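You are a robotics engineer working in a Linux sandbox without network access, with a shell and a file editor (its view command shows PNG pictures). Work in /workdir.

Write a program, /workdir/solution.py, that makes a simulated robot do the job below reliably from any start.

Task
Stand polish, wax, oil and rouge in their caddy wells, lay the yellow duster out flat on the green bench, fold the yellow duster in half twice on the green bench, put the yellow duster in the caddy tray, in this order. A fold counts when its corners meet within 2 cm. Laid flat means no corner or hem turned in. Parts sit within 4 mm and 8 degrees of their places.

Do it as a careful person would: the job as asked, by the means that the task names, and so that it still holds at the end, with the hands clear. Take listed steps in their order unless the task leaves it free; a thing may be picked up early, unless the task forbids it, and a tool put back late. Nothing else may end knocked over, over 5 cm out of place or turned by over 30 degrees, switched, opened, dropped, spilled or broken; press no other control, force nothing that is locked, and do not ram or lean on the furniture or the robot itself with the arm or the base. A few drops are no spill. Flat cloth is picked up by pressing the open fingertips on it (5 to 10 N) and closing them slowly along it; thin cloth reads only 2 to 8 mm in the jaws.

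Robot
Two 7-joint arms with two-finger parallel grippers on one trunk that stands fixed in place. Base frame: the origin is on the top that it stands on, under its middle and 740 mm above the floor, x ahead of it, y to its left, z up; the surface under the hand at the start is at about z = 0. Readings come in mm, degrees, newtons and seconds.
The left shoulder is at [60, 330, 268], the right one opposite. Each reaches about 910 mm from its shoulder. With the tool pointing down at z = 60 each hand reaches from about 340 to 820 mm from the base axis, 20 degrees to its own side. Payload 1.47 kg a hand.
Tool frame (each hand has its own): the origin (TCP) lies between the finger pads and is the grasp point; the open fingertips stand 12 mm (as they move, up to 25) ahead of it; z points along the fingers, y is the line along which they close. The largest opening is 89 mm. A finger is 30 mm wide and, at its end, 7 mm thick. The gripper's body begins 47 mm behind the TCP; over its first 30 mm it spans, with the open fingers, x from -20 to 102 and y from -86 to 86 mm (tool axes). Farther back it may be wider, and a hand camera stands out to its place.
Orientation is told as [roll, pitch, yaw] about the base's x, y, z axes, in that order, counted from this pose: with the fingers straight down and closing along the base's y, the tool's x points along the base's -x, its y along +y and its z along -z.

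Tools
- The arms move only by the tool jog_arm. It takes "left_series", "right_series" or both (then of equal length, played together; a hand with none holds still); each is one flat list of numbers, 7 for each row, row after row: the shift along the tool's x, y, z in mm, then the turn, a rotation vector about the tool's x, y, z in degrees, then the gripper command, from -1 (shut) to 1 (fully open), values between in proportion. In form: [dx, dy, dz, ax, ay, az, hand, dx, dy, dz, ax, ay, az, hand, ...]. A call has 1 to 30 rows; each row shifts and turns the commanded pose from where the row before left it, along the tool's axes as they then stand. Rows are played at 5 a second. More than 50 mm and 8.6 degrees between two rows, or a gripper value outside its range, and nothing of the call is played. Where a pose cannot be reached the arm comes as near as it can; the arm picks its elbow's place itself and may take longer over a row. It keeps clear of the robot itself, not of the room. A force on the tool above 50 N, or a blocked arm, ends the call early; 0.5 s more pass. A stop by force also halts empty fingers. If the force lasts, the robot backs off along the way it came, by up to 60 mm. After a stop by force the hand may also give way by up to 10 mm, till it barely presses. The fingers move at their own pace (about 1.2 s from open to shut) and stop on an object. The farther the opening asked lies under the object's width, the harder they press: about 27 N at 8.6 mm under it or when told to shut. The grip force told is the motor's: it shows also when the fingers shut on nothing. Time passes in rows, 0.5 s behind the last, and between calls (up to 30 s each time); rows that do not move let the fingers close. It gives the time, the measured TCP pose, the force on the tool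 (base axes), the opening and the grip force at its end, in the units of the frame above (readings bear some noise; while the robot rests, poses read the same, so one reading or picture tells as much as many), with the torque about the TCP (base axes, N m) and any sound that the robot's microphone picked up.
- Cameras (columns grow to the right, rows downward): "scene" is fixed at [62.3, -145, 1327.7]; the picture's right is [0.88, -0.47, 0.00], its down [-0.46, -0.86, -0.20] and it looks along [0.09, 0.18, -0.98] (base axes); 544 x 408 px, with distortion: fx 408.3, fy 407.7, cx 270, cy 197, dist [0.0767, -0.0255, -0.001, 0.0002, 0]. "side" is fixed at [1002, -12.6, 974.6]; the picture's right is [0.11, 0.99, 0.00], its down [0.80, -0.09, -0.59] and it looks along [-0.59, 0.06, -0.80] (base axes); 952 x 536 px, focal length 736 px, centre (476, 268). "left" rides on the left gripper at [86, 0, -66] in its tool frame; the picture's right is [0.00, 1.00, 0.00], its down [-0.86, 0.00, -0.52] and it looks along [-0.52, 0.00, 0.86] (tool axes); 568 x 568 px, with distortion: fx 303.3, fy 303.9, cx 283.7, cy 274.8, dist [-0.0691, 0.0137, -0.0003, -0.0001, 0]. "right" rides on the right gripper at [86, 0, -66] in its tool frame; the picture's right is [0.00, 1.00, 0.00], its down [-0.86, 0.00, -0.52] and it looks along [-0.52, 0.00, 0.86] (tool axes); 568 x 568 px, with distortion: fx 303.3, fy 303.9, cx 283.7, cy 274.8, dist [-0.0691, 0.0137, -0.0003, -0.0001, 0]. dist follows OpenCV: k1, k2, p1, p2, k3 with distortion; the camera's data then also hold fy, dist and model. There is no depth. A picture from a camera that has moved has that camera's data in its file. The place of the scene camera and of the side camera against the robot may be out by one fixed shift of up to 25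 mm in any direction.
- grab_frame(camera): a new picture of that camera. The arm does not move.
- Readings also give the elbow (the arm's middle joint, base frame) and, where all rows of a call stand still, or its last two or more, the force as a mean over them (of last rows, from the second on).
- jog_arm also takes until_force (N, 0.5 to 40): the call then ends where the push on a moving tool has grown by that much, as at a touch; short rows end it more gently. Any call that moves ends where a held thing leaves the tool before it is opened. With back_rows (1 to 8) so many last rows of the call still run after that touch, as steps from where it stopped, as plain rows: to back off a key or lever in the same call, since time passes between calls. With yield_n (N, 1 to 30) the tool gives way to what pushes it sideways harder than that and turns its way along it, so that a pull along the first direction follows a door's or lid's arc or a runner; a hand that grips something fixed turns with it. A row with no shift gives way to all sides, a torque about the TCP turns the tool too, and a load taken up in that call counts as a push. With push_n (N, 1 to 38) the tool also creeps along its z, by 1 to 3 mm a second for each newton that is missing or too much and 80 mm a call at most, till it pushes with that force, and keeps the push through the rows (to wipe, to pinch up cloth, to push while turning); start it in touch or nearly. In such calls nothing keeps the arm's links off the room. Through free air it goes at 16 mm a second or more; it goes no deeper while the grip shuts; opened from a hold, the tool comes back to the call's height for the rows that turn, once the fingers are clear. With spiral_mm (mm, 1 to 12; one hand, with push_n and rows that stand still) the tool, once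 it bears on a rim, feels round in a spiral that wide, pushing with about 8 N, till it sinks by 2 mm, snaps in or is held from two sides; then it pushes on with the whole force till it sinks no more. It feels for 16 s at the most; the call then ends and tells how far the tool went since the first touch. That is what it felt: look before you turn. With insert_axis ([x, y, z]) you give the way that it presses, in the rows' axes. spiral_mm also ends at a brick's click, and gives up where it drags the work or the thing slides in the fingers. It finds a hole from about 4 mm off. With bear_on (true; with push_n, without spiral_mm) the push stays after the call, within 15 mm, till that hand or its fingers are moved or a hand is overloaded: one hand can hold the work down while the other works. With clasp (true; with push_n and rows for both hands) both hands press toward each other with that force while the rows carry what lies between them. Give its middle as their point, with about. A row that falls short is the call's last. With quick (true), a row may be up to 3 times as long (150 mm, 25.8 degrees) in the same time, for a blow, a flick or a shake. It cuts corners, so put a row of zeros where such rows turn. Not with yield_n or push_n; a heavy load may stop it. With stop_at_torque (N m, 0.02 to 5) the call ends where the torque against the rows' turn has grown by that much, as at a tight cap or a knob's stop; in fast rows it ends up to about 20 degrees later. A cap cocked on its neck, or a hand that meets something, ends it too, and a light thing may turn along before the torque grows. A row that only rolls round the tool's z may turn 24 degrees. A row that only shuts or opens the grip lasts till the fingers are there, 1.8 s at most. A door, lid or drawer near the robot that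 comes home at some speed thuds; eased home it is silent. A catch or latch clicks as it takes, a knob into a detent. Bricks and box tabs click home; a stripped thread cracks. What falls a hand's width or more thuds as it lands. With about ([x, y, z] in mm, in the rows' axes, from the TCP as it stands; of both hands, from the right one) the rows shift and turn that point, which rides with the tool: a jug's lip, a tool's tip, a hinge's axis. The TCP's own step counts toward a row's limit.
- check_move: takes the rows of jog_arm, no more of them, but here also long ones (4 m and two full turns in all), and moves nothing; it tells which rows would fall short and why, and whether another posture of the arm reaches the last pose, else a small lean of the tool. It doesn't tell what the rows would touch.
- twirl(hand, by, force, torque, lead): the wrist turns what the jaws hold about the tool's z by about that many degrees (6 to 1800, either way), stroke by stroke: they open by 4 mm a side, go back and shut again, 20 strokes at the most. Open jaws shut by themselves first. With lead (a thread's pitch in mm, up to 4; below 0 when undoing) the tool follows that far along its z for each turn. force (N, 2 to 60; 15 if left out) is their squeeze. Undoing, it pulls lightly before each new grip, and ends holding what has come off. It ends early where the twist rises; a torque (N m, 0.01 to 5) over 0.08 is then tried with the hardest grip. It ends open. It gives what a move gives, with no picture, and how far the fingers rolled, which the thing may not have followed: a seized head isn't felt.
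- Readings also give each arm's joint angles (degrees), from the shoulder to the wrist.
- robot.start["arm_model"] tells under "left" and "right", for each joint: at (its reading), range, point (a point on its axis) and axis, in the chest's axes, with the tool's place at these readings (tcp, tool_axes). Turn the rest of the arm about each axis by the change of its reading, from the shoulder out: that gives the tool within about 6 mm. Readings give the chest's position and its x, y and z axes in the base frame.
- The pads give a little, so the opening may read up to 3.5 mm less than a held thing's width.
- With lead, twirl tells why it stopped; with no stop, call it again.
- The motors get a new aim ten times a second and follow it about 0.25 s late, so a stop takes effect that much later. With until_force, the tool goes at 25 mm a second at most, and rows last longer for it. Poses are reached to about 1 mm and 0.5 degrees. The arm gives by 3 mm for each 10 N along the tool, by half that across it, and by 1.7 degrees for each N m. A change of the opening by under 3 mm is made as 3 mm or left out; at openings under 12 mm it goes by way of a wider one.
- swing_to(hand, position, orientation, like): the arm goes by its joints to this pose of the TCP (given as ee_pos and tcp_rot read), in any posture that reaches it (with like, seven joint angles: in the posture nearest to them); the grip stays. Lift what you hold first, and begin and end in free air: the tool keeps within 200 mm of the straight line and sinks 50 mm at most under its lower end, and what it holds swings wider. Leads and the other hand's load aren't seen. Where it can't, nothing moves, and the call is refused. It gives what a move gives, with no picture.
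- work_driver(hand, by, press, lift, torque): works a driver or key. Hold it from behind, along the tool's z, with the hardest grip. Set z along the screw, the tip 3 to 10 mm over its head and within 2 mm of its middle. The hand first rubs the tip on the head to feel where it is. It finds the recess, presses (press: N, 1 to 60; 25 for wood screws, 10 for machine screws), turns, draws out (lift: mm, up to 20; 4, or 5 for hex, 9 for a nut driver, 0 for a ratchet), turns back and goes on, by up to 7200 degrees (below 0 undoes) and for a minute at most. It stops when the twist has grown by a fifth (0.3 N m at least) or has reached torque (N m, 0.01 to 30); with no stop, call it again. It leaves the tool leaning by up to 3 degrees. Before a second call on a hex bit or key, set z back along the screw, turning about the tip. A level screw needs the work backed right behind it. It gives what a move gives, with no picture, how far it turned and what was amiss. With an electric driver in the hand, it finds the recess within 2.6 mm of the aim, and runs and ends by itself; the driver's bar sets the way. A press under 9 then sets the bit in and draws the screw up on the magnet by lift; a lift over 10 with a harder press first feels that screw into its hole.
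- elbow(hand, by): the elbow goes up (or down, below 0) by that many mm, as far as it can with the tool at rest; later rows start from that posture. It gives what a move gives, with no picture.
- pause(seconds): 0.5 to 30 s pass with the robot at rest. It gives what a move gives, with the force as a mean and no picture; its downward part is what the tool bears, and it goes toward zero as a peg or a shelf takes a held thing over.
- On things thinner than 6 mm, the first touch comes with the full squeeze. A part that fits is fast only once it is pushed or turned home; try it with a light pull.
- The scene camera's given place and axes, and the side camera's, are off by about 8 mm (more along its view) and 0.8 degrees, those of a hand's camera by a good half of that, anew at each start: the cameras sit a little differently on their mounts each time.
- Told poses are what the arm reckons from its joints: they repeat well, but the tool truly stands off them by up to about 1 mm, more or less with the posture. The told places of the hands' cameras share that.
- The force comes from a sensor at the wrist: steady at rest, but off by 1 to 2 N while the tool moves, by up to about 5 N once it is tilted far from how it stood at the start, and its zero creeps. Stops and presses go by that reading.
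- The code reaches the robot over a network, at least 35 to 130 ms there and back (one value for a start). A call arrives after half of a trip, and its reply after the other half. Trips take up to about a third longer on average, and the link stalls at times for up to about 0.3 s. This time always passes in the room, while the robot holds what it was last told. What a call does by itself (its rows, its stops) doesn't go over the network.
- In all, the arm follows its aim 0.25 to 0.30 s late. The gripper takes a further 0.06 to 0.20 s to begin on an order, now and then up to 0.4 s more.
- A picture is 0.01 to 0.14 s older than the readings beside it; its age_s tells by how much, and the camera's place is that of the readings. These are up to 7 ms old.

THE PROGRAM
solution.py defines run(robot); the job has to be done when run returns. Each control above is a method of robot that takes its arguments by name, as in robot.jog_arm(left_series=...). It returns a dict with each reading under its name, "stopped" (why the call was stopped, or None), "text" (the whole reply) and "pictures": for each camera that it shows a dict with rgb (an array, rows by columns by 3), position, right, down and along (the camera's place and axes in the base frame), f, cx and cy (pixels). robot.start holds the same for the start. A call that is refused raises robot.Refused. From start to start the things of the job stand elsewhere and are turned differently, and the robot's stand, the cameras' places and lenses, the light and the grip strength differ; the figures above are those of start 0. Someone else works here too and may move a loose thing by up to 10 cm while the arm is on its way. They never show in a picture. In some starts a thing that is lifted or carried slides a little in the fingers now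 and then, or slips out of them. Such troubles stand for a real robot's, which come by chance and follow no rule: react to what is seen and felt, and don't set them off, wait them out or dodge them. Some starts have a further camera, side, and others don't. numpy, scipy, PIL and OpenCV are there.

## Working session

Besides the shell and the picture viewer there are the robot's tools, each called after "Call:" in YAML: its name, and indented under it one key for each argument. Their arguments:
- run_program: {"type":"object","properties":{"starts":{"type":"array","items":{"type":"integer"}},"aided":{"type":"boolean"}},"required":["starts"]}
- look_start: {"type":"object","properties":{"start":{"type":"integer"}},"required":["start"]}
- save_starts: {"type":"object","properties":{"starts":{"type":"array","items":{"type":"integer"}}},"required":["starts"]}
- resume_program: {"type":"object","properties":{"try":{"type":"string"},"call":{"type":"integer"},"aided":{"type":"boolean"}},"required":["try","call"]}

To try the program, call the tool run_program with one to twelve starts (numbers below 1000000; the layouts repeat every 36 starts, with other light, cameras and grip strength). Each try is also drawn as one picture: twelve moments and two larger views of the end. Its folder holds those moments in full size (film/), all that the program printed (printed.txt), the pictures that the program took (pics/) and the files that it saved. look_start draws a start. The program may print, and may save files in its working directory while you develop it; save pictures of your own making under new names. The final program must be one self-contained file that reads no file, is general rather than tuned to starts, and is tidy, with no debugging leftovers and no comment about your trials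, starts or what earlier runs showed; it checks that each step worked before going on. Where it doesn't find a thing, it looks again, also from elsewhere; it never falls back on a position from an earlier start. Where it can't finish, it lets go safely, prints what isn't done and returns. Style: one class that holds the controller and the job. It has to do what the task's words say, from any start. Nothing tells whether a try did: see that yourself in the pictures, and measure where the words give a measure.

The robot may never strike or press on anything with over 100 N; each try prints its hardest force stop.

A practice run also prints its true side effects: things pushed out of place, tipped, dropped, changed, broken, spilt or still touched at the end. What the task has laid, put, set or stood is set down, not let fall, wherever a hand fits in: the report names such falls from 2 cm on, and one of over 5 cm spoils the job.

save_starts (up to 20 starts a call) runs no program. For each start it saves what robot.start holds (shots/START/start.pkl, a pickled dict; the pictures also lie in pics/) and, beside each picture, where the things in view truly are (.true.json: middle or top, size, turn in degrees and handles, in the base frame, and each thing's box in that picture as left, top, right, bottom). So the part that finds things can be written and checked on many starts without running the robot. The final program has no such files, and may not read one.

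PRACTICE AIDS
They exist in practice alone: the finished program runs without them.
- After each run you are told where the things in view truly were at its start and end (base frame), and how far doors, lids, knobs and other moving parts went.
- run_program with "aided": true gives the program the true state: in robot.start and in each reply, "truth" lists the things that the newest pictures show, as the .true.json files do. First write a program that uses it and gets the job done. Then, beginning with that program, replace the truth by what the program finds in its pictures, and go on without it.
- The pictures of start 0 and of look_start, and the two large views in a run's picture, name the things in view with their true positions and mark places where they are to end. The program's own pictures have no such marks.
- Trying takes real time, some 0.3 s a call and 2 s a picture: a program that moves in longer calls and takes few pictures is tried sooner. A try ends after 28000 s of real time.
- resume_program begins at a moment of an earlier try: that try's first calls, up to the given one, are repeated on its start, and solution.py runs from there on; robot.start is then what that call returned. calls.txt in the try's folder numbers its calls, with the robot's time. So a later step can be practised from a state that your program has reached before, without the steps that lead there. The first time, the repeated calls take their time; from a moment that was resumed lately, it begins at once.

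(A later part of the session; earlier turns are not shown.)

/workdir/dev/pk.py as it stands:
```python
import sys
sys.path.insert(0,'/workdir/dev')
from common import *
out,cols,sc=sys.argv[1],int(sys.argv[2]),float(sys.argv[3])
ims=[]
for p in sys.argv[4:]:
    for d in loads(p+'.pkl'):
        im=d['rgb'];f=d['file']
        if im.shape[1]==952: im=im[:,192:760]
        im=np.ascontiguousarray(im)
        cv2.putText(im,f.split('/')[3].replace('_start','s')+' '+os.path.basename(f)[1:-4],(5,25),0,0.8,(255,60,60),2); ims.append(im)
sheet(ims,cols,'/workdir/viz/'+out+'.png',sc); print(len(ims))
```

Call:
run_program:
  starts: [0,2,5,6,8,10,12,14,17,18,21,27]
  aided: true

```text
start 0: the program ran to its end; ended at 646 s after 284 calls; force stops 0; side effects: none; picture: runs/022_start0/film.png
truly, at the start (base frame, mm): small oil bottle middle [512.0, 170.0, 53.0], turned 90.0 degrees; brass polish bottle middle [258.0, 191.0, 57.0], turned 72.0 degrees; wax tin middle [365.0, 142.0, 34.0], turned -80.0 degrees; red rouge bar middle [310.0, 186.0, 44.0], turned 95.0 degrees; yellow duster middle [315.0, -111.0, 21.0], its own corners [[371.0, -63.0, 1.0], [417.0, -174.0, 5.0], [308.0, -81.0, 41.0], [298.0, -28.0, 12.0]], 22% lying open; green bench top [200.0, 195.0, 0.0], turned -90.0 degrees; caddy tray top [429.0, 351.0, 14.0], turned 90.0 degrees; oak polishing caddy middle [400.0, 351.0, 25.0], turned 90.0 degrees; polishing board middle [400.0, 295.0, 5.0], turned 90.0 degrees
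truly, at the end (base frame, mm): small oil bottle middle [291.0, 381.0, 58.0], turned -164.0 degrees; brass polish bottle middle [292.0, 265.0, 62.0], turned 166.0 degrees; wax tin middle [291.0, 329.0, 39.0], turned 10.0 degrees; red rouge bar middle [291.0, 435.0, 49.0], turned -90.0 degrees; yellow duster middle [373.0, -31.0, 14.0], its own corners [[483.0, -3.0, 3.0], [405.0, -60.0, 1.0], [458.0, -126.0, 1.0], [459.0, 1.0, 1.0]], 27% lying open; green bench top [200.0, 195.0, 0.0], turned -90.0 degrees; caddy tray top [429.0, 351.0, 14.0], turned 90.0 degrees; polishing board middle [400.0, 295.0, 5.0], turned 90.0 degrees; oak polishing caddy middle [400.0, 351.0, 25.0], turned 90.0 degrees

start 2: the program ran to its end; ended at 717 s after 290 calls; force stops 0; side effects: none; picture: runs/022_start2/film.png
truly, at the start (base frame, mm): small oil bottle middle [512.0, 170.0, 53.0], turned 90.0 degrees; brass polish bottle middle [265.0, 141.0, 57.0], turned -102.0 degrees; wax tin middle [391.0, 175.0, 34.0], turned 163.0 degrees; red rouge bar middle [255.0, 199.0, 44.0], turned -48.0 degrees; yellow duster middle [359.0, -45.0, 24.0], its own corners [[392.0, 4.0, 1.0], [470.0, -76.0, 1.0], [328.0, -20.0, 64.0], [330.0, 35.0, 1.0]], 21% lying open; green bench top [200.0, 195.0, 0.0], turned -90.0 degrees; caddy tray top [429.0, 351.0, 14.0], turned 90.0 degrees; oak polishing caddy middle [400.0, 351.0, 25.0], turned 90.0 degrees; polishing board middle [400.0, 295.0, 5.0], turned 90.0 degrees
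truly, at the end (base frame, mm): small oil bottle middle [291.0, 381.0, 58.0], turned -156.0 degrees; brass polish bottle middle [291.0, 266.0, 62.0], turned 32.0 degrees; wax tin middle [291.0, 329.0, 39.0], turned -25.0 degrees; red rouge bar middle [290.0, 435.0, 49.0], turned 90.0 degrees; yellow duster middle [488.0, -81.0, 6.0], its own corners [[549.0, -235.0, 1.0], [560.0, 56.0, 8.0], [563.0, 53.0, 9.0], [552.0, -218.0, 2.0]], 42% lying open; green bench top [200.0, 195.0, 0.0], turned -90.0 degrees; caddy tray top [429.0, 351.0, 14.0], turned 90.0 degrees; polishing board middle [400.0, 295.0, 5.0], turned 90.0 degrees

start 5: the program ran to its end; ended at 685 s after 280 calls; force stops 0; side effects: none; picture: runs/022_start5/film.png
truly, at the start (base frame, mm): small oil bottle middle [512.0, 120.0, 53.0], turned 90.0 degrees; brass polish bottle middle [262.0, 148.0, 57.0], turned -36.0 degrees; wax tin middle [363.0, 139.0, 34.0], turned -15.0 degrees; red rouge bar middle [456.0, 94.0, 44.0], turned -45.0 degrees; yellow duster middle [333.0, -62.0, 22.0], its own corners [[355.0, -3.0, 1.0], [451.0, -48.0, 1.0], [312.0, -40.0, 55.0], [294.0, -10.0, 5.0]], 21% lying open; green bench top [200.0, 145.0, 0.0], turned -90.0 degrees; caddy tray top [429.0, 301.0, 14.0], turned 90.0 degrees; oak polishing caddy middle [400.0, 301.0, 25.0], turned 90.0 degrees; polishing board middle [400.0, 245.0, 5.0], turned 90.0 degrees
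truly, at the end (base frame, mm): small oil bottle middle [290.0, 332.0, 58.0], turned 169.0 degrees; brass polish bottle middle [290.0, 217.0, 62.0], turned 129.0 degrees; wax tin middle [291.0, 279.0, 39.0], turned 158.0 degrees; red rouge bar middle [290.0, 385.0, 49.0], turned 90.0 degrees; yellow duster middle [516.0, -183.0, 14.0], its own corners [[425.0, -256.0, 1.0], [525.0, -60.0, 1.0], [522.0, -18.0, 7.0], [481.0, -262.0, 1.0]], 24% lying open; green bench top [200.0, 145.0, 0.0], turned -90.0 degrees; caddy tray top [428.0, 301.0, 14.0], turned 90.0 degrees; polishing board middle [400.0, 245.0, 5.0], turned 90.0 degrees; oak polishing caddy middle [399.0, 302.0, 25.0], turned 90.0 degrees

start 6: the program ran to its end; ended at 781 s after 336 calls; force stops 0; side effects: none; picture: runs/022_start6/film.png
truly, at the start (base frame, mm): small oil bottle middle [512.0, 170.0, 53.0], turned 90.0 degrees; brass polish bottle middle [381.0, 195.0, 57.0], turned -48.0 degrees; wax tin middle [366.0, 106.0, 31.0], turned -33.0 degrees; red rouge bar middle [472.0, 208.0, 44.0], turned 90.0 degrees; yellow duster middle [413.0, -51.0, 23.0], its own corners [[448.0, -5.0, 1.0], [516.0, -84.0, 2.0], [371.0, -19.0, 51.0], [370.0, 32.0, 1.0]], 20% lying open; green bench top [200.0, 195.0, 0.0], turned -90.0 degrees; caddy tray top [429.0, 351.0, 14.0], turned 90.0 degrees; oak polishing caddy middle [400.0, 351.0, 25.0], turned 90.0 degrees; polishing board middle [400.0, 295.0, 5.0], turned 90.0 degrees
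truly, at the end (base frame, mm): small oil bottle middle [291.0, 396.0, 58.0], turned 134.0 degrees; brass polish bottle middle [297.0, 282.0, 62.0], turned 123.0 degrees; wax tin middle [294.0, 344.0, 39.0], turned -49.0 degrees; red rouge bar middle [288.0, 451.0, 49.0], turned -87.0 degrees; yellow duster middle [480.0, -103.0, 7.0], its own corners [[351.0, 26.0, 2.0], [466.0, 61.0, 1.0], [446.0, -271.0, 1.0], [447.0, -129.0, 5.0]], 47% lying open; green bench top [200.0, 195.0, 0.0], turned -90.0 degrees; caddy tray top [431.0, 374.0, 14.0], turned 93.0 degrees; polishing board middle [400.0, 295.0, 5.0], turned 90.0 degrees; oak polishing caddy middle [402.0, 373.0, 25.0], turned 93.0 degrees

start 8: the program ran to its end; ended at 730 s after 308 calls; force stops 0; side effects: none; picture: runs/022_start8/film.png
truly, at the start (base frame, mm): small oil bottle middle [512.0, 170.0, 53.0], turned 90.0 degrees; brass polish bottle middle [288.0, 170.0, 57.0], turned 90.0 degrees; wax tin middle [409.0, 178.0, 34.0], turned 162.0 degrees; red rouge bar middle [294.0, 67.0, 12.0], turned -16.0 degrees; yellow duster middle [372.0, -47.0, 23.0], its own corners [[414.0, 4.0, 1.0], [486.0, -80.0, 7.0], [365.0, -20.0, 62.0], [275.0, 13.0, 4.0]], 23% lying open; green bench top [200.0, 195.0, 0.0], turned -90.0 degrees; caddy tray top [429.0, 351.0, 14.0], turned 90.0 degrees; oak polishing caddy middle [400.0, 351.0, 25.0], turned 90.0 degrees; polishing board middle [400.0, 295.0, 5.0], turned 90.0 degrees
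truly, at the end (base frame, mm): small oil bottle middle [283.0, 380.0, 58.0], turned -160.0 degrees; brass polish bottle middle [283.0, 265.0, 62.0], turned -138.0 degrees; wax tin middle [282.0, 327.0, 39.0], turned 16.0 degrees; red rouge bar middle [282.0, 433.0, 49.0], turned 90.0 degrees; yellow duster middle [425.0, 338.0, 20.0], its own corners [[527.0, 292.0, 33.0], [503.0, 262.0, 15.0], [509.0, 269.0, 16.0], [507.0, 267.0, 17.0]], 26% lying open; green bench top [200.0, 195.0, 0.0], turned -90.0 degrees; caddy tray top [421.0, 350.0, 14.0], turned 90.0 degrees; oak polishing caddy middle [392.0, 350.0, 25.0], turned 90.0 degrees; polishing board middle [400.0, 295.0, 5.0], turned 90.0 degrees

start 10: the program ran to its end; ended at 742 s after 315 calls; force stops 0; side effects: none; picture: runs/022_start10/film.png
truly, at the start (base frame, mm): small oil bottle middle [512.0, 170.0, 53.0], turned 90.0 degrees; brass polish bottle middle [333.0, 182.0, 57.0], turned -152.0 degrees; wax tin middle [446.0, 186.0, 34.0], turned 157.0 degrees; red rouge bar middle [549.0, 156.0, 44.0], turned 97.0 degrees; yellow duster middle [425.0, -92.0, 20.0], its own corners [[469.0, -33.0, 1.0], [538.0, -111.0, 1.0], [407.0, -52.0, 45.0], [355.0, -10.0, 1.0]], 21% lying open; green bench top [200.0, 195.0, 0.0], turned -90.0 degrees; caddy tray top [429.0, 351.0, 14.0], turned 90.0 degrees; oak polishing caddy middle [400.0, 351.0, 25.0], turned 90.0 degrees; polishing board middle [400.0, 295.0, 5.0], turned 90.0 degrees
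truly, at the end (base frame, mm): small oil bottle middle [287.0, 365.0, 58.0], turned -101.0 degrees; brass polish bottle middle [291.0, 253.0, 62.0], turned -56.0 degrees; wax tin middle [288.0, 315.0, 39.0], turned -55.0 degrees; red rouge bar middle [287.0, 422.0, 49.0], turned -89.0 degrees; yellow duster middle [456.0, -51.0, 8.0], its own corners [[325.0, -185.0, 1.0], [347.0, 17.0, 7.0], [496.0, -18.0, 6.0], [537.0, -182.0, 15.0]], 50% lying open; green bench top [200.0, 195.0, 0.0], turned -90.0 degrees; caddy tray top [426.0, 340.0, 14.0], turned 91.0 degrees; polishing board middle [400.0, 295.0, 5.0], turned 90.0 degrees; oak polishing caddy middle [397.0, 340.0, 25.0], turned 91.0 degrees

start 12: the program ran to its end; ended at 690 s after 272 calls; force stops 0; side effects: none; picture: runs/022_start12/film.png
truly, at the start (base frame, mm): small oil bottle middle [512.0, 170.0, 53.0], turned 90.0 degrees; brass polish bottle middle [299.0, 186.0, 57.0], turned -139.0 degrees; wax tin middle [377.0, 106.0, 31.0], turned -169.0 degrees; red rouge bar middle [483.0, 124.0, 44.0], turned -130.0 degrees; yellow duster middle [376.0, -21.0, 23.0], its own corners [[385.0, 35.0, 1.0], [482.0, 7.0, 1.0], [331.0, -12.0, 53.0], [269.0, 8.0, 1.0]], 21% lying open; green bench top [200.0, 195.0, 0.0], turned -90.0 degrees; caddy tray top [429.0, 351.0, 14.0], turned 90.0 degrees; oak polishing caddy middle [400.0, 351.0, 25.0], turned 90.0 degrees; polishing board middle [400.0, 295.0, 5.0], turned 90.0 degrees
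truly, at the end (base frame, mm): small oil bottle middle [291.0, 380.0, 58.0], turned -56.0 degrees; brass polish bottle middle [291.0, 265.0, 62.0], turned -34.0 degrees; wax tin middle [291.0, 328.0, 39.0], turned -10.0 degrees; red rouge bar middle [290.0, 435.0, 49.0], turned -90.0 degrees; yellow duster middle [486.0, -73.0, 6.0], its own corners [[434.0, -249.0, 1.0], [448.0, 81.0, 1.0], [434.0, 114.0, 1.0], [364.0, -211.0, 2.0]], 50% lying open; green bench top [200.0, 195.0, 0.0], turned -90.0 degrees; caddy tray top [429.0, 351.0, 14.0], turned 90.0 degrees; polishing board middle [400.0, 295.0, 5.0], turned 90.0 degrees; oak polishing caddy middle [400.0, 351.0, 25.0], turned 90.0 degrees

start 14: the program ran to its end; ended at 987 s after 448 calls; force stops 0; side effects: none; picture: runs/022_start14/film.png
truly, at the start (base frame, mm): small oil bottle middle [512.0, 120.0, 53.0], turned 90.0 degrees; brass polish bottle middle [358.0, 101.0, 57.0], turned -39.0 degrees; wax tin middle [450.0, 146.0, 34.0], turned -169.0 degrees; red rouge bar middle [497.0, 13.0, 12.0], turned 159.0 degrees; yellow duster middle [313.0, -73.0, 21.0], its own corners [[345.0, -22.0, 1.0], [430.0, -95.0, 1.0], [306.0, -44.0, 44.0], [211.0, 33.0, 6.0]], 23% lying open; green bench top [200.0, 145.0, 0.0], turned -90.0 degrees; caddy tray top [429.0, 301.0, 14.0], turned 90.0 degrees; oak polishing caddy middle [400.0, 301.0, 25.0], turned 90.0 degrees; polishing board middle [400.0, 245.0, 5.0], turned 90.0 degrees
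truly, at the end (base frame, mm): small oil bottle middle [291.0, 331.0, 58.0], turned -150.0 degrees; brass polish bottle middle [501.0, 299.0, 33.0], turned 29.0 degrees; wax tin middle [291.0, 279.0, 39.0], turned -162.0 degrees; red rouge bar middle [292.0, 385.0, 49.0], turned -89.0 degrees; yellow duster middle [411.0, -161.0, 4.0], its own corners [[300.0, 14.0, 10.0], [586.0, -21.0, 7.0], [556.0, -284.0, 1.0], [271.0, -288.0, 26.0]], 79% lying open; green bench top [200.0, 145.0, 0.0], turned -90.0 degrees; caddy tray top [429.0, 301.0, 14.0], turned 90.0 degrees; polishing board middle [400.0, 245.0, 5.0], turned 90.0 degrees; oak polishing caddy middle [400.0, 301.0, 25.0], turned 90.0 degrees

start 17: the program ran to its end; ended at 725 s after 314 calls; force stops 1, the hardest at 60 N; side effects: none; picture: runs/022_start17/film.png
truly, at the start (base frame, mm): small oil bottle middle [512.0, 170.0, 53.0], turned 90.0 degrees; brass polish bottle middle [288.0, 170.0, 57.0], turned 90.0 degrees; wax tin middle [373.0, 146.0, 34.0], turned 99.0 degrees; red rouge bar middle [466.0, 167.0, 44.0], turned -31.0 degrees; yellow duster middle [314.0, -42.0, 24.0], its own corners [[358.0, 11.0, 1.0], [430.0, -70.0, 1.0], [290.0, -11.0, 53.0], [244.0, 32.0, 7.0]], 21% lying open; green bench top [200.0, 195.0, 0.0], turned -90.0 degrees; caddy tray top [429.0, 351.0, 14.0], turned 90.0 degrees; polishing board middle [400.0, 295.0, 5.0], turned 90.0 degrees; oak polishing caddy middle [400.0, 351.0, 25.0], turned 90.0 degrees
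truly, at the end (base frame, mm): small oil bottle middle [291.0, 381.0, 58.0], turned 170.0 degrees; brass polish bottle middle [291.0, 265.0, 62.0], turned -154.0 degrees; wax tin middle [292.0, 329.0, 39.0], turned -130.0 degrees; red rouge bar middle [291.0, 436.0, 49.0], turned 90.0 degrees; yellow duster middle [406.0, -48.0, 18.0], its own corners [[483.0, -133.0, 10.0], [436.0, 49.0, 4.0], [497.0, -28.0, 1.0], [437.0, -112.0, 4.0]], 16% lying open; green bench top [200.0, 195.0, 0.0], turned -90.0 degrees; caddy tray top [429.0, 351.0, 14.0], turned 90.0 degrees; polishing board middle [400.0, 295.0, 5.0], turned 90.0 degrees; oak polishing caddy middle [400.0, 351.0, 25.0], turned 90.0 degrees

start 18: the program ran to its end; ended at 687 s after 295 calls; force stops 0; side effects: none; picture: runs/022_start18/film.png
truly, at the start (base frame, mm): small oil bottle middle [512.0, 170.0, 53.0], turned 90.0 degrees; brass polish bottle middle [271.0, 161.0, 57.0], turned 117.0 degrees; wax tin middle [370.0, 170.0, 34.0], turned 90.0 degrees; red rouge bar middle [469.0, 142.0, 44.0], turned 96.0 degrees; yellow duster middle [319.0, -44.0, 22.0], its own corners [[350.0, 6.0, 1.0], [432.0, -67.0, 6.0], [307.0, -22.0, 59.0], [234.0, 52.0, 6.0]], 22% lying open; green bench top [200.0, 195.0, 0.0], turned -90.0 degrees; caddy tray top [429.0, 351.0, 14.0], turned 90.0 degrees; oak polishing caddy middle [400.0, 351.0, 25.0], turned 90.0 degrees; polishing board middle [400.0, 295.0, 5.0], turned 90.0 degrees
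truly, at the end (base frame, mm): small oil bottle middle [292.0, 379.0, 58.0], turned 145.0 degrees; brass polish bottle middle [292.0, 264.0, 62.0], turned -1.0 degrees; wax tin middle [292.0, 327.0, 39.0], turned -129.0 degrees; red rouge bar middle [291.0, 434.0, 49.0], turned -89.0 degrees; yellow duster middle [423.0, -98.0, 3.0], its own corners [[280.0, 64.0, 1.0], [583.0, 65.0, 1.0], [586.0, -262.0, 1.0], [300.0, -194.0, 1.0]], 89% lying open; green bench top [200.0, 195.0, 0.0], turned -90.0 degrees; caddy tray top [429.0, 350.0, 14.0], turned 90.0 degrees; polishing board middle [400.0, 295.0, 5.0], turned 90.0 degrees; oak polishing caddy middle [400.0, 350.0, 25.0], turned 90.0 degrees

start 21: the program ran to its end; ended at 710 s after 297 calls; force stops 0; side effects: none; picture: runs/022_start21/film.png
truly, at the start (base frame, mm): small oil bottle middle [512.0, 170.0, 53.0], turned 90.0 degrees; brass polish bottle middle [258.0, 174.0, 57.0], turned -136.0 degrees; wax tin middle [354.0, 173.0, 34.0], turned 117.0 degrees; red rouge bar middle [500.0, 122.0, 44.0], turned 157.0 degrees; yellow duster middle [329.0, -67.0, 19.0], its own corners [[367.0, 0.0, 1.0], [452.0, -85.0, 3.0], [303.0, -29.0, 43.0], [262.0, 15.0, 1.0]], 22% lying open; green bench top [200.0, 195.0, 0.0], turned -90.0 degrees; caddy tray top [429.0, 351.0, 14.0], turned 90.0 degrees; polishing board middle [400.0, 295.0, 5.0], turned 90.0 degrees; oak polishing caddy middle [400.0, 351.0, 25.0], turned 90.0 degrees
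truly, at the end (base frame, mm): small oil bottle middle [292.0, 379.0, 58.0], turned -81.0 degrees; brass polish bottle middle [291.0, 264.0, 62.0], turned 22.0 degrees; wax tin middle [292.0, 327.0, 39.0], turned -160.0 degrees; red rouge bar middle [291.0, 434.0, 49.0], turned -90.0 degrees; yellow duster middle [415.0, -90.0, 3.0], its own corners [[567.0, 87.0, 1.0], [275.0, 57.0, 1.0], [294.0, -253.0, 1.0], [579.0, -241.0, 10.0]], 88% lying open; green bench top [200.0, 195.0, 0.0], turned -90.0 degrees; caddy tray top [430.0, 350.0, 14.0], turned 90.0 degrees; polishing board middle [400.0, 295.0, 5.0], turned 90.0 degrees; oak polishing caddy middle [401.0, 350.0, 25.0], turned 90.0 degrees

start 27: the program ran to its end; ended at 715 s after 302 calls; force stops 0; side effects: none; picture: runs/022_start27/film.png
truly, at the start (base frame, mm): small oil bottle middle [512.0, 170.0, 53.0], turned 90.0 degrees; brass polish bottle middle [300.0, 132.0, 57.0], turned -97.0 degrees; wax tin middle [360.0, 143.0, 34.0], turned 88.0 degrees; red rouge bar middle [471.0, 202.0, 44.0], turned -93.0 degrees; yellow duster middle [421.0, -42.0, 24.0], its own corners [[452.0, 0.0, 1.0], [524.0, -78.0, 1.0], [423.0, -6.0, 61.0], [382.0, 42.0, 1.0]], 20% lying open; green bench top [200.0, 195.0, 0.0], turned -90.0 degrees; caddy tray top [429.0, 351.0, 14.0], turned 90.0 degrees; oak polishing caddy middle [400.0, 351.0, 25.0], turned 90.0 degrees; polishing board middle [400.0, 295.0, 5.0], turned 90.0 degrees
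truly, at the end (base frame, mm): small oil bottle middle [292.0, 379.0, 58.0], turned -168.0 degrees; brass polish bottle middle [293.0, 265.0, 62.0], turned -2.0 degrees; wax tin middle [293.0, 326.0, 39.0], turned -137.0 degrees; red rouge bar middle [291.0, 433.0, 49.0], turned 90.0 degrees; yellow duster middle [495.0, -12.0, 6.0], its own corners [[556.0, 82.0, 1.0], [553.0, 71.0, 4.0], [564.0, 69.0, 5.0], [571.0, 68.0, 1.0]], 25% lying open; green bench top [200.0, 195.0, 0.0], turned -90.0 degrees; caddy tray top [430.0, 350.0, 14.0], turned 90.0 degrees; polishing board middle [400.0, 295.0, 5.0], turned 90.0 degrees; oak polishing caddy middle [401.0, 350.0, 25.0], turned 90.0 degrees
```

```bash
cd /workdir; MAX=1500 python3 dev/seq.py 022; for s in runs/022_*; do echo == $s; grep -E "VARIANT|snap|TRUE (fold|stow)|pinched|eased|FLAT|CYCLE" $s/log.txt | awk '/FLAT/{f=1} /VARIANT/{f=0} f{print}' | cut -c1-190; done | head -120
```

```text
== 0 bench@89/392r 
  Va44a34w52rf[60,36,19,84]s[52,6,0,20] |91:l22 D p5 |104:l37 n80w44 p2/2 s257 |118:l38 f113w52 p3/4 s251 |132:l71 NEARn97w44 p2/2 s250O |148:l76 |157:h100[1,1,1,1] LEFTn0w44 p7/2 s249Cd |174:l91 NEARn89w52 p3/10 s257O |188:l66 |196:h100[1,7,1,17] FLAT p2/2 |209:F1(4,8) p9 |226:F2(43) H(the duster's corners do not meet) 
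  Va44a14w52rf[60,36,19,16]s[52,6,0,20] |231:l28 f123w52 p0/7 H(l) |244:l27 f118w52 p2/4 s185 H(stopped in row 9 (left hand): the held thing) |260:l16 D p8 |273:l19 D p8
== 10 bench@159/699r 
  Va44a34w52rf[54,0,19,16]s[52,6,0,20] |161:l21 D p7 |174:l30 n69w44 p8/6 s198 |187:l52 n89w44 p9/8 s216 |202:l53 n91w52 p2/4 s183 |217:l53 n82w52 p10/5 s204 |232:l50 n83w52 p11/4 s226 |247:l58 n84w44 p3/2 s252 |262:l61 n76w52 p8/3 s200 |275:l52 n86w44 p5/3 s201 |288:l54 n89w52 p5/3 s202 |303:l51 n79w52 p5/4 s187
== 12 bench@107/471r 
  Va44a14w52rf[54,0,19,16]s[52,6,0,20] |109:l21 D p9 |121:l28 n66w44 p6/8 s228 |134:l37 f44w52 p12/3 s320 |147:l28 f110w44 p2/3 s373 |159:l42 |167:h42 |175:h42 n109w44 p6/3 s280 |187:l66 n102w52 p8/4 s313 |202:l68 NEARn105w44 p2/7 s238O |215:l70 |223:h100[1,1,3,6] FLAT p3/3 |237:F1(4,5) p3/4 H(l) 
  Va44a34w52rf[60,36,19,84]s[52,6,26,20] |249:l48 f89w44 p8/6 s266 |262:l46 n91w44 p8/2 s272
== 14 bench@284/937r 
  Va44a14w52rf[60,36,19,16]s[52,6,0,20] |286:l23 D p4 |298:l30 n86w44 p4/3 s340 |310:l41 |318:h42 n34w44 p12/3 s261 |330:l59 n87w44 p12/3 s286 |344:l84 |353:h86 NEARn90w44 p3/2 s243O |368:l72 |378:h99[1,1,1,1] LEFTn0w52 p2/2 s233Cd |395:l88 LEFTn1w52 p3/9 s230Cp |414:l88 LEFTn0w44 p2/2 s201Cd |431:l86 LEFTn5w52 p2/3 s217Cp
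== 17 bench@90/364r 
  Va44a34w52rf[54,0,19,16]s[52,6,0,20] |92:l21 D p11 |105:l34 n62w52 p8/8 s192 |119:l33 n88w44 p8/2 s237 |131:l67 LEFTn-1w44 p9/8 s272Cp |150:l68 LEFTn3w44 p7/12 s242Cd |167:l69 LEFTn1w52 p3/9 s237Cp |186:l80 |195:h85 LEFTn6w52 p8/2 s214Cp |214:l84 NEARn89w44 p8/10 s259O |228:l54 |236:h93 |244:h91 f96w52 p3/8 s262 |256:l75 NEARn99w44 p2/8 s262O |270:l63 |279:h100[7,7,1,1] |287:h100[7,7,2,1] FLAT p3/3 |301:F1(4,10) p4/4 H(stopped in row 28 (right hand): the force on) 
  Va44a14w52rf[60,36,19,84]s[52,6,0,20]
== 18 bench@104/489r 
  Va44a34w52rf[60,36,19,16]s[52,6,26,20] |106:l22 D p10 |118:l28 n69w52 p4/7 s244 |131:l40 f120w52 p2/4 s239 |143:l54 n100w52 p12/8 s169 |158:l46 n72w52 p8/8 H(stopped in row 1 (right hand): the held thin) |172:l50 n68w44 p4/9 s205 |186:l49 n89w44 p2/8 s196 |201:l59 n93w52 p4/4 s201 |216:l58 n86w44 p2/3 s242 |229:l67 NEARn89w52 p3/3 s234O |245:l49 |254:h90 |263:h91 LEFTn6w52 p2/2 s207Cd |280:l88 LEFTn0w44 p2/2 s203Cd
== 2 bench@91/378r 
  Va44a14w52rf[60,36,19,16]s[52,6,26,20] |94:l21 D p7 |107:l26 n98w44 p6/7 s329 |122:l45 |130:h45 |138:h45 n117w44 p5/3 s222 |150:l39 |159:h40 f80w44 p6/3 s316 |172:l69 NEARn84w44 p6/5 s266O |187:l51 |197:h90 |207:h92 LEFTn-3w44 p5/2 s244Cp |227:l84 NEARn90w52 p10/8 s248O |242:l51 |252:h94 |262:h100[3,1,1,1] FLAT p2/7 |277:F1(5,14) p9/74 H(r) H(let_go stopped in row 4 (right hand): the he) 
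  Va44a14w52rf[60,36,19,84]s[52,6,26,20]
== 21 bench@88/405r 
  Va44a14w52rf[60,36,19,84]s[52,6,0,20] |90:l22 D p6 |102:l32 n96w44 p4/2 s317 |114:l49 |122:h50 n117w44 p6/3 s297 |135:l73 |145:h74 NEARn86w52 p2/2 s248O |160:l56 |168:h87 LEFTn0w44 p6/6 s212Cd |185:l80 LEFTn-1w52 p2/7 s215Cd |202:l88 NEARn88w44 p5/5 H(stopped in row 1 (left hand): the held thing) |215:l85 LEFTn4w52 p6/2 s238Cd |233:l86 LEFTn0w44 p6/6 s209Cp |252:l90 LEFTn0w52 p2/8 s214Cd |270:l80 LEFTn-4w52 p9/8 H(stopped in row 1 (right hand): the held thin) |281:l81 LEFTn-4w52 p8/2 s205Cd
== 27 bench@91/413r 
  Va44a34w52rf[60,36,19,84]s[52,6,26,20] |93:l20 D p12 |105:l39 n74w44 p7/2 s275 |120:l41 f108w52 p3/8 s227 |133:l32 f113w44 p2/9 s329 |147:l44 |156:h46 |165:h46 n67w44 p8/2 s260 |180:l69 NEARn93w52 p2/4 s226O |193:l58 |201:h98[-1,9,1,5] |209:h98[1,9,1,5] LEFTn0w52 p2/2 s235Cd |226:l90 f89w44 p3/2 s256 |238:l79 NEARn86w44 p2/2 s239O |252:l71 |260:h100[1,1,3,1] FLAT p3/2 |274:F1(6,10) p4 |291:F2(26) p9 H(l) 
  Va44a34w52rf[60,36,19,16]s[52,6,26,20]
== 5 bench@105/498r 
  Va44a34w52rf[60,36,19,84]s[52,6,26,20] |107:l21 D p2 |120:l29 n89w44 p3/4 s184 |132:l50 n78w52 p5/8 s256 |144:l80 NEARn89w52 p7/9 s244O |158:l77 |166:h100[1,1,6,1] LEFTn0w44 p7/2 s248Cp |185:l83 NEARn90w52 p3/8 s246O |199:l52 |207:h93 |215:h100[1,2,1,12] FLAT p3/3 |228:F1(4,16) p4 |244:F2(36) p4 H(l) 
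  Va44a14w52rf[54,0,19,16]s[52,6,26,20] |256:l25 f110w52 p6/8 s169 |270:l33 n117w52 p3/13 s170
== 6 bench@157/627r 
  Va44a14w52rf[60,36,19,84]s[52,6,0,20] |160:l20 D p7 |173:l30 n85w52 p2/13 s166 |188:l33 |197:h34 n114w44 p2/6 s271 |211:l94 LEFTn1w52 p2/2 s235Cp |230:l86 NEARn82w52 p4/3 s229O |244:l57 |252:h99[1,-6,-6,1] |260:h100[1,4,1,1] FLAT p2/2 |274:F1(2,3) p3 H(l) 
  Va44a34w52rf[60,36,19,84]s[52,6,26,20] |288:l43 n92w52 p5/4 s269 |301:l39 f94w52 p7/6 s259 |313:l51 f89w44 p5/2 s257 |325:l46 n83w52 p12/4 s226
== 8 bench@108/493r 
  Va44a34w52rf[54,0,19,16]s[52,6,0,20] |110:l23 D p5 |123:l27 n79w52 p4/3 s245 |136:l55 n89w52 p2/3 s261 |149:l70 NEARn100w44 p4/2 s245O |165:l75 |174:h100[1,1,1,12] FLAT p3/2 |188:F1(3,9) p2/4 H(l) 
  Va44a14w52rf[60,36,19,84]s[52,6,26,20] |200:l47 f89w52 p5/7 s310 |213:l44 n89w44 p8/5 s306 |225:l39 n93w44 p8/2 s317 |238:l82 NEARn90w52 p2/2 s242O |254:l71 |263:h100[1,1,1,8] FLAT p3/2 |276:F1(1,2) p4 |293:F2(20) p8 |308:ST(42) STOWED 
  Va44a14w52rf[60,36,19,16]s[52,6,26,20]
== runs/022_start0
[196 445s 1297r] FLAT
[201 458s 1329r] pinched [['left', [426.0, 69.9, 26.3], [-1.4, 0.6, 10.0], 2.4], ['right', [423.0, -231.4, 26.2], [-0.4, -1.0, 8.5], 2.4]]
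[205 464s 1353r] snap hung [[656, -254, 30], [654, 83, 29], [633, 84, 23], [619, -241, 32]] 192.0 0.1
[209 475s 1389r] TRUE fold1 [[567, -255, 1], [569, 82, 9], [570, 85, 1], [568, -251, 1]] 9.0 51.0 max 340.0
[214 484s 1411r] eased [['left', [488.8, -87.5, 26.3], [0.3, 1.7, 19.2], 37.2]]
[215 484s 1413r] snap eased [[566, -250, 1], [569, 72, 9], [569, 75, 1], [568, -246, 1]] 34.0 0.5
[216 487s 1430r] pinched [['left', [489.2, -86.5, 27.1], [-0.3, 3.5, 16.9], 9.2]]
[218 488s 1436r] snap lifted2 [[564, -240, 2], [564, 65, 9], [565, 69, 1], [565, -239, 1]] 54.0 0.4
[221 495s 1469r] snap hung [[650, 20, 3], [621, 8, 2], [645, -4, -18], [654, -9, -15]] 199.0 0.1
[226 506s 1501r] TRUE fold2 [[585, 37, 2], [586, 29, 1], [608, 5, 0], [607, -1, 2]] 23.0 28.0 max 43.9
[226 506s 1501r] CYCLE HITCH the duster's corners do not meet
== runs/022_start10
== runs/022_start12
[223 548s 1493r] FLAT
[229 567s 1537r] pinched [['left', [425.0, 65.0, 26.3], [-0.6, 0.3, 9.1], 2.7], ['right', [427.0, -236.6, 26.4], [0.3, 0.7, 8.6], 2.7]]
[233 572s 1561r] snap hung [[659, -254, 28], [649, 79, 29], [645, 86, 26], [632, -245, 28]] 191.0 0.1
[237 583s 1595r] TRUE fold1 [[569, -254, 4], [570, 81, 3], [570, 85, 1], [568, -249, 1]] 11.0 51.0 max 339.0
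[243 602s 1651r] pinched [['left', [557.6, -87.4, 27.2], [-0.8, 0.7, 18.7], 2.7], ['right', [423.5, -78.8, 26.6], [0.2, -0.8, 20.8], 4.1]]
[243 602s 1651r] CYCLE HITCH the left hand has no proper hold of the duster
== runs/022_start14
== runs/022_start17
[287 654s 2036r] FLAT
[293 669s 2072r] pinched [['left', [426.4, 67.2, 25.9], [-1.6, 0.9, 9.3], 2.8], ['right', [425.5, -232.5, 26.5], [0.2, -0.4, 7.0], 2.8]]
[297 675s 2097r] snap hung [[670, -248, 34], [663, 81, 31], [633, 88, 26], [649, -242, 30]] 191.0 0.1
[301 685s 2126r] TRUE fold1 [[568, -250, 12], [570, 80, 9], [572, 87, 1], [568, -247, 9]] 13.0 52.0 max 337.2
[307 707s 2185r] pinched [['left', [561.6, -84.3, 26.7], [-0.9, 1.4, 18.7], 4.3], ['right', [425.9, -77.2, 26.6], [0.3, 0.7, 19.8], 4.3]]
[309 708s 2191r] snap lifted2 [[572, -228, 12], [570, 58, 9], [572, 66, 1], [571, -226, 10]] 43.0 0.4
[310 714s 2237r] CYCLE HITCH stopped in row 28 (right hand): the force on the tool passed its limit at 60 N (the readings are from after the stop) (hand on the other arm); the commanded pose
== runs/022_start18
== runs/022_start2
[263 607s 1705r] FLAT
[269 626s 1751r] pinched [['left', [426.1, 67.4, 25.9], [0.4, 1.4, 11.1], 2.4], ['right', [422.9, -232.3, 26.8], [-1.3, 0.8, 9.1], 6.8]]
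[273 632s 1783r] snap hung [[626, -249, 22], [648, 75, 29], [648, 89, 30], [634, -235, 30]] 191.0 0.1
[277 642s 1815r] TRUE fold1 [[572, -250, 1], [567, 84, 8], [567, 88, 11], [571, -236, 3]] 17.0 53.0 max 338.2
[282 668s 1913r] eased [['left', [557.5, -81.9, 24.1], [-1.1, 2.2, 19.3], 38.0], ['right', [424.7, -77.4, -12.2], [-1.1, -0.6, 20.5], 74.4]]
[283 668s 1915r] snap eased [[554, -233, 1], [566, 58, 8], [566, 61, 11], [557, -221, 2]] 35.0 0.4
[284 690s 2033r] pinched [['left', [557.1, -83.0, 28.2], [-0.7, 0.6, 19.8], 8.8], ['right', [424.8, -77.4, -12.0], [1.2, -0.5, 14.3], 74.0]]
[284 690s 2033r] CYCLE HITCH the right hand has no proper hold of the duster
== runs/022_start21
== runs/022_start27
[260 632s 1795r] FLAT
[266 646s 1826r] pinched [['left', [426.0, 68.3, 26.7], [-0.9, -1.0, 8.6], 3.2], ['right', [426.6, -232.9, 26.4], [-1.1, 0.4, 9.2], 2.4]]
[270 651s 1851r] snap hung [[635, 88, 30], [637, -244, 28], [628, -249, 26], [635, 83, 24]] 190.0 0.1
[274 662s 1885r] TRUE fold1 [[556, 91, 6], [566, -243, 2], [564, -249, 1], [565, 85, 5]] 11.0 52.0 max 340.1
[279 673s 1905r] eased [['left', [483.9, -83.2, 26.5], [-0.1, 1.5, 18.5], 36.0]]
[280 673s 1907r] snap eased [[560, 77, 5], [566, -238, 2], [563, -244, 1], [568, 71, 5]] 26.0 0.5
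[281 677s 1925r] pinched [['left', [482.8, -82.7, 26.8], [-1.4, 1.0, 16.1], 4.1]]
[283 678s 1931r] snap lifted2 [[562, 64, 5], [572, -200, 1], [567, -219, 1], [569, 60, 5]] 59.0 0.4
[286 685s 1965r] snap hung [[594, 62, 35], [629, 47, 31], [615, 31, 14], [601, 30, 17]] 196.0 0.1
[291 696s 2008r] TRUE fold2 [[548, 80, 1], [553, 68, 3], [565, 63, 4], [568, 62, 1]] 18.0 27.0 max 26.9
[297 708s 2046r] pinched [['left', [455.5, -22.8, 28.2], [-4.6, -0.6, 18.8], 9.2]]
[298 709s 2054r] CYCLE HITCH the left hand has no proper hold of the duster
== runs/022_start5
[215 529s 1416r] FLAT
[220 547s 1461r] pinched [['left', [424.4, 18.0, 26.7], [-0.1, 0.9, 10.3], 2.8], ['right', [424.3, -283.3, 26.2], [-0.4, 0.3, 10.5], 2.8]]
[224 552s 1488r] snap hung [[628, -300, 24], [637, 32, 24], [634, 36, 27], [660, -290, 35]] 191.0 0.1
[228 563s 1520r] TRUE fold1 [[569, -302, 1], [569, 34, 1], [568, 38, 1], [563, -292, 13]] 13.0 51.0 max 340.0
[233 575s 1551r] eased [['left', [487.8, -134.2, 26.5], [0.2, 1.7, 17.7], 37.2]]
[234 575s 1553r] snap eased [[564, -302, 1], [569, 21, 1], [569, 25, 1], [559, -290, 13]] 34.0 0.5
[235 580s 1574r] pinched [['left', [487.6, -133.2, 27.1], [-0.1, 1.8, 15.3], 4.0]]
[237 580s 1582r] snap lifted2 [[535, -288, 1], [562, -3, 1], [562, 1, 1], [532, -276, 13]] 66.0 0.4
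[240 588s 1623r] snap hung [[649, -24, 7], [634, -6, 33], [619, -8, 32], [668, -39, 25]] 209.0 0.1
[244 598s 1660r] TRUE fold2 [[589, -33, 1], [561, -12, 3], [562, -9, 2], [580, -38, 14]] 30.0 26.0 max 36.2
[249 608s 1693r] pinched [['left', [456.7, -76.8, 28.0], [-4.7, 2.2, 22.5], 4.4]]
[250 609s 1699r] CYCLE HITCH the left hand has no proper hold of the duster
== runs/022_start6
[260 582s 1339r] FLAT
[266 600s 1381r] pinched [['left', [425.4, 72.5, 26.9], [0.4, -0.3, 8.8], 2.3], ['right', [423.8, -228.1, 26.3], [0.0, 0.5, 8.8], 2.3]]
[270 606s 1406r] snap hung [[660, 78, 28], [665, 77, 31], [651, -249, 31], [651, -244, 27]] 192.0 0.1
[274 617s 1438r] TRUE fold1 [[569, 87, 4], [568, 85, 6], [569, -246, 3], [569, -246, 1]] 10.0 52.0 max 333.0
[279 626s 1456r] eased [['left', [490.4, -83.2, 26.9], [-0.3, 1.6, 19.6], 35.9]]
[280 626s 1457r] snap eased [[571, 74, 4], [571, 71, 6], [570, -240, 3], [571, -240, 1]] 30.0 0.5
[281 634s 1492r] pinched [['left', [489.9, -83.9, 27.5], [1.2, -0.1, 14.8], 3.1]]
[282 634s 1496r] CYCLE HITCH the left hand has no proper hold of the duster
== runs/022_start8
[174 410s 1061r] FLAT
[180 427s 1113r] pinched [['left', [420.3, 64.8, 26.9], [-0.6, -0.1, 7.4], 2.8], ['right', [423.3, -241.2, 26.1], [0.6, -0.5, 7.7], 2.5]]
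[184 432s 1141r] snap hung [[656, -253, 28], [643, 83, 27], [639, 88, 24], [640, -240, 29]] 191.0 0.1
[188 442s 1172r] TRUE fold1 [[566, -252, 9], [567, 84, 3], [567, 87, 1], [566, -247, 1]] 9.0 50.0 max 339.1
[194 460s 1234r] pinched [['left', [555.0, -88.0, 27.7], [-3.0, 3.6, 19.6], 2.5], ['right', [419.9, -79.4, 26.3], [0.5, 2.4, 18.8], 3.5]]
[194 460s 1234r] CYCLE HITCH the left hand has no proper hold of the duster
[263 639s 1920r] FLAT
[268 652s 1952r] pinched [['left', [421.9, 70.6, 26.8], [-1.1, -0.2, 8.8], 2.8], ['right', [423.2, -234.2, 26.2], [0.5, 0.1, 8.2], 2.5]]
[272 659s 1979r] snap hung [[656, -254, 31], [643, 82, 25], [638, 82, 24], [637, -250, 30]] 193.0 0.1
[276 670s 2016r] TRUE fold1 [[564, -252, 2], [568, 84, 3], [566, 84, 1], [563, -251, 1]] 6.0 51.0 max 336.0
[281 680s 2049r] eased [['left', [483.9, -87.0, 26.5], [-0.4, 1.9, 18.7], 37.5]]
[282 680s 2051r] snap eased [[565, -248, 2], [572, 71, 3], [570, 71, 1], [565, -247, 1]] 19.0 0.5
[283 684s 2072r] pinched [['left', [482.5, -87.2, 27.1], [-1.0, 1.6, 16.1], 4.5]]
[285 685s 2079r] snap lifted2 [[585, -203, 2], [579, 46, 3], [577, 47, 1], [584, -202, 1]] 60.0 0.4
[288 693s 2120r] snap hung [[664, 79, 51], [623, 63, 34], [637, 62, 31], [643, 64, 33]] 197.0 0.1
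[293 703s 2153r] TRUE fold2 [[536, 94, 1], [546, 76, 1], [546, 79, 3], [548, 80, 4]] 21.0 27.0 max 20.6
[299 715s 2177r] pinched [['left', [457.4, -22.1, 28.6], [-4.9, -1.8, 19.2], 8.5]]
[301 716s 2183r] snap lifted3 [[527, 100, 4], [550, 79, 1], [549, 82, 3], [551, 83, 4]] 63.0 0.2
[303 721s 2209r] snap hung3 [[530, 190, 63], [499, 202, 20], [506, 192, 31], [507, 192, 34]] 171.0 0.1
[308 729s 2237r] TRUE stowed [[527, 292, 33], [503, 262, 15], [509, 269, 16], [507, 267, 17]] 47.0 26.0 max 42.4
```

```bash
cd /workdir; python3 dev/pk.py a 7 0.5 '022_start8/p28*' '022_start8/p29*' '022_start8/p30*' '022_start27/p28*' '022_start27/p29*' '022_start0/p21*' '022_start0/p22[0-7]*' '022_start5/p23[4-9]*' '022_start5/p24[0-5]*' '022_start17/p309*' '022_start2/p283*' '022_start6/p280*' '022_start12/p249*' '022_start8/p200*' '022_start14/p39[0-5]*'
```

```text
26
```

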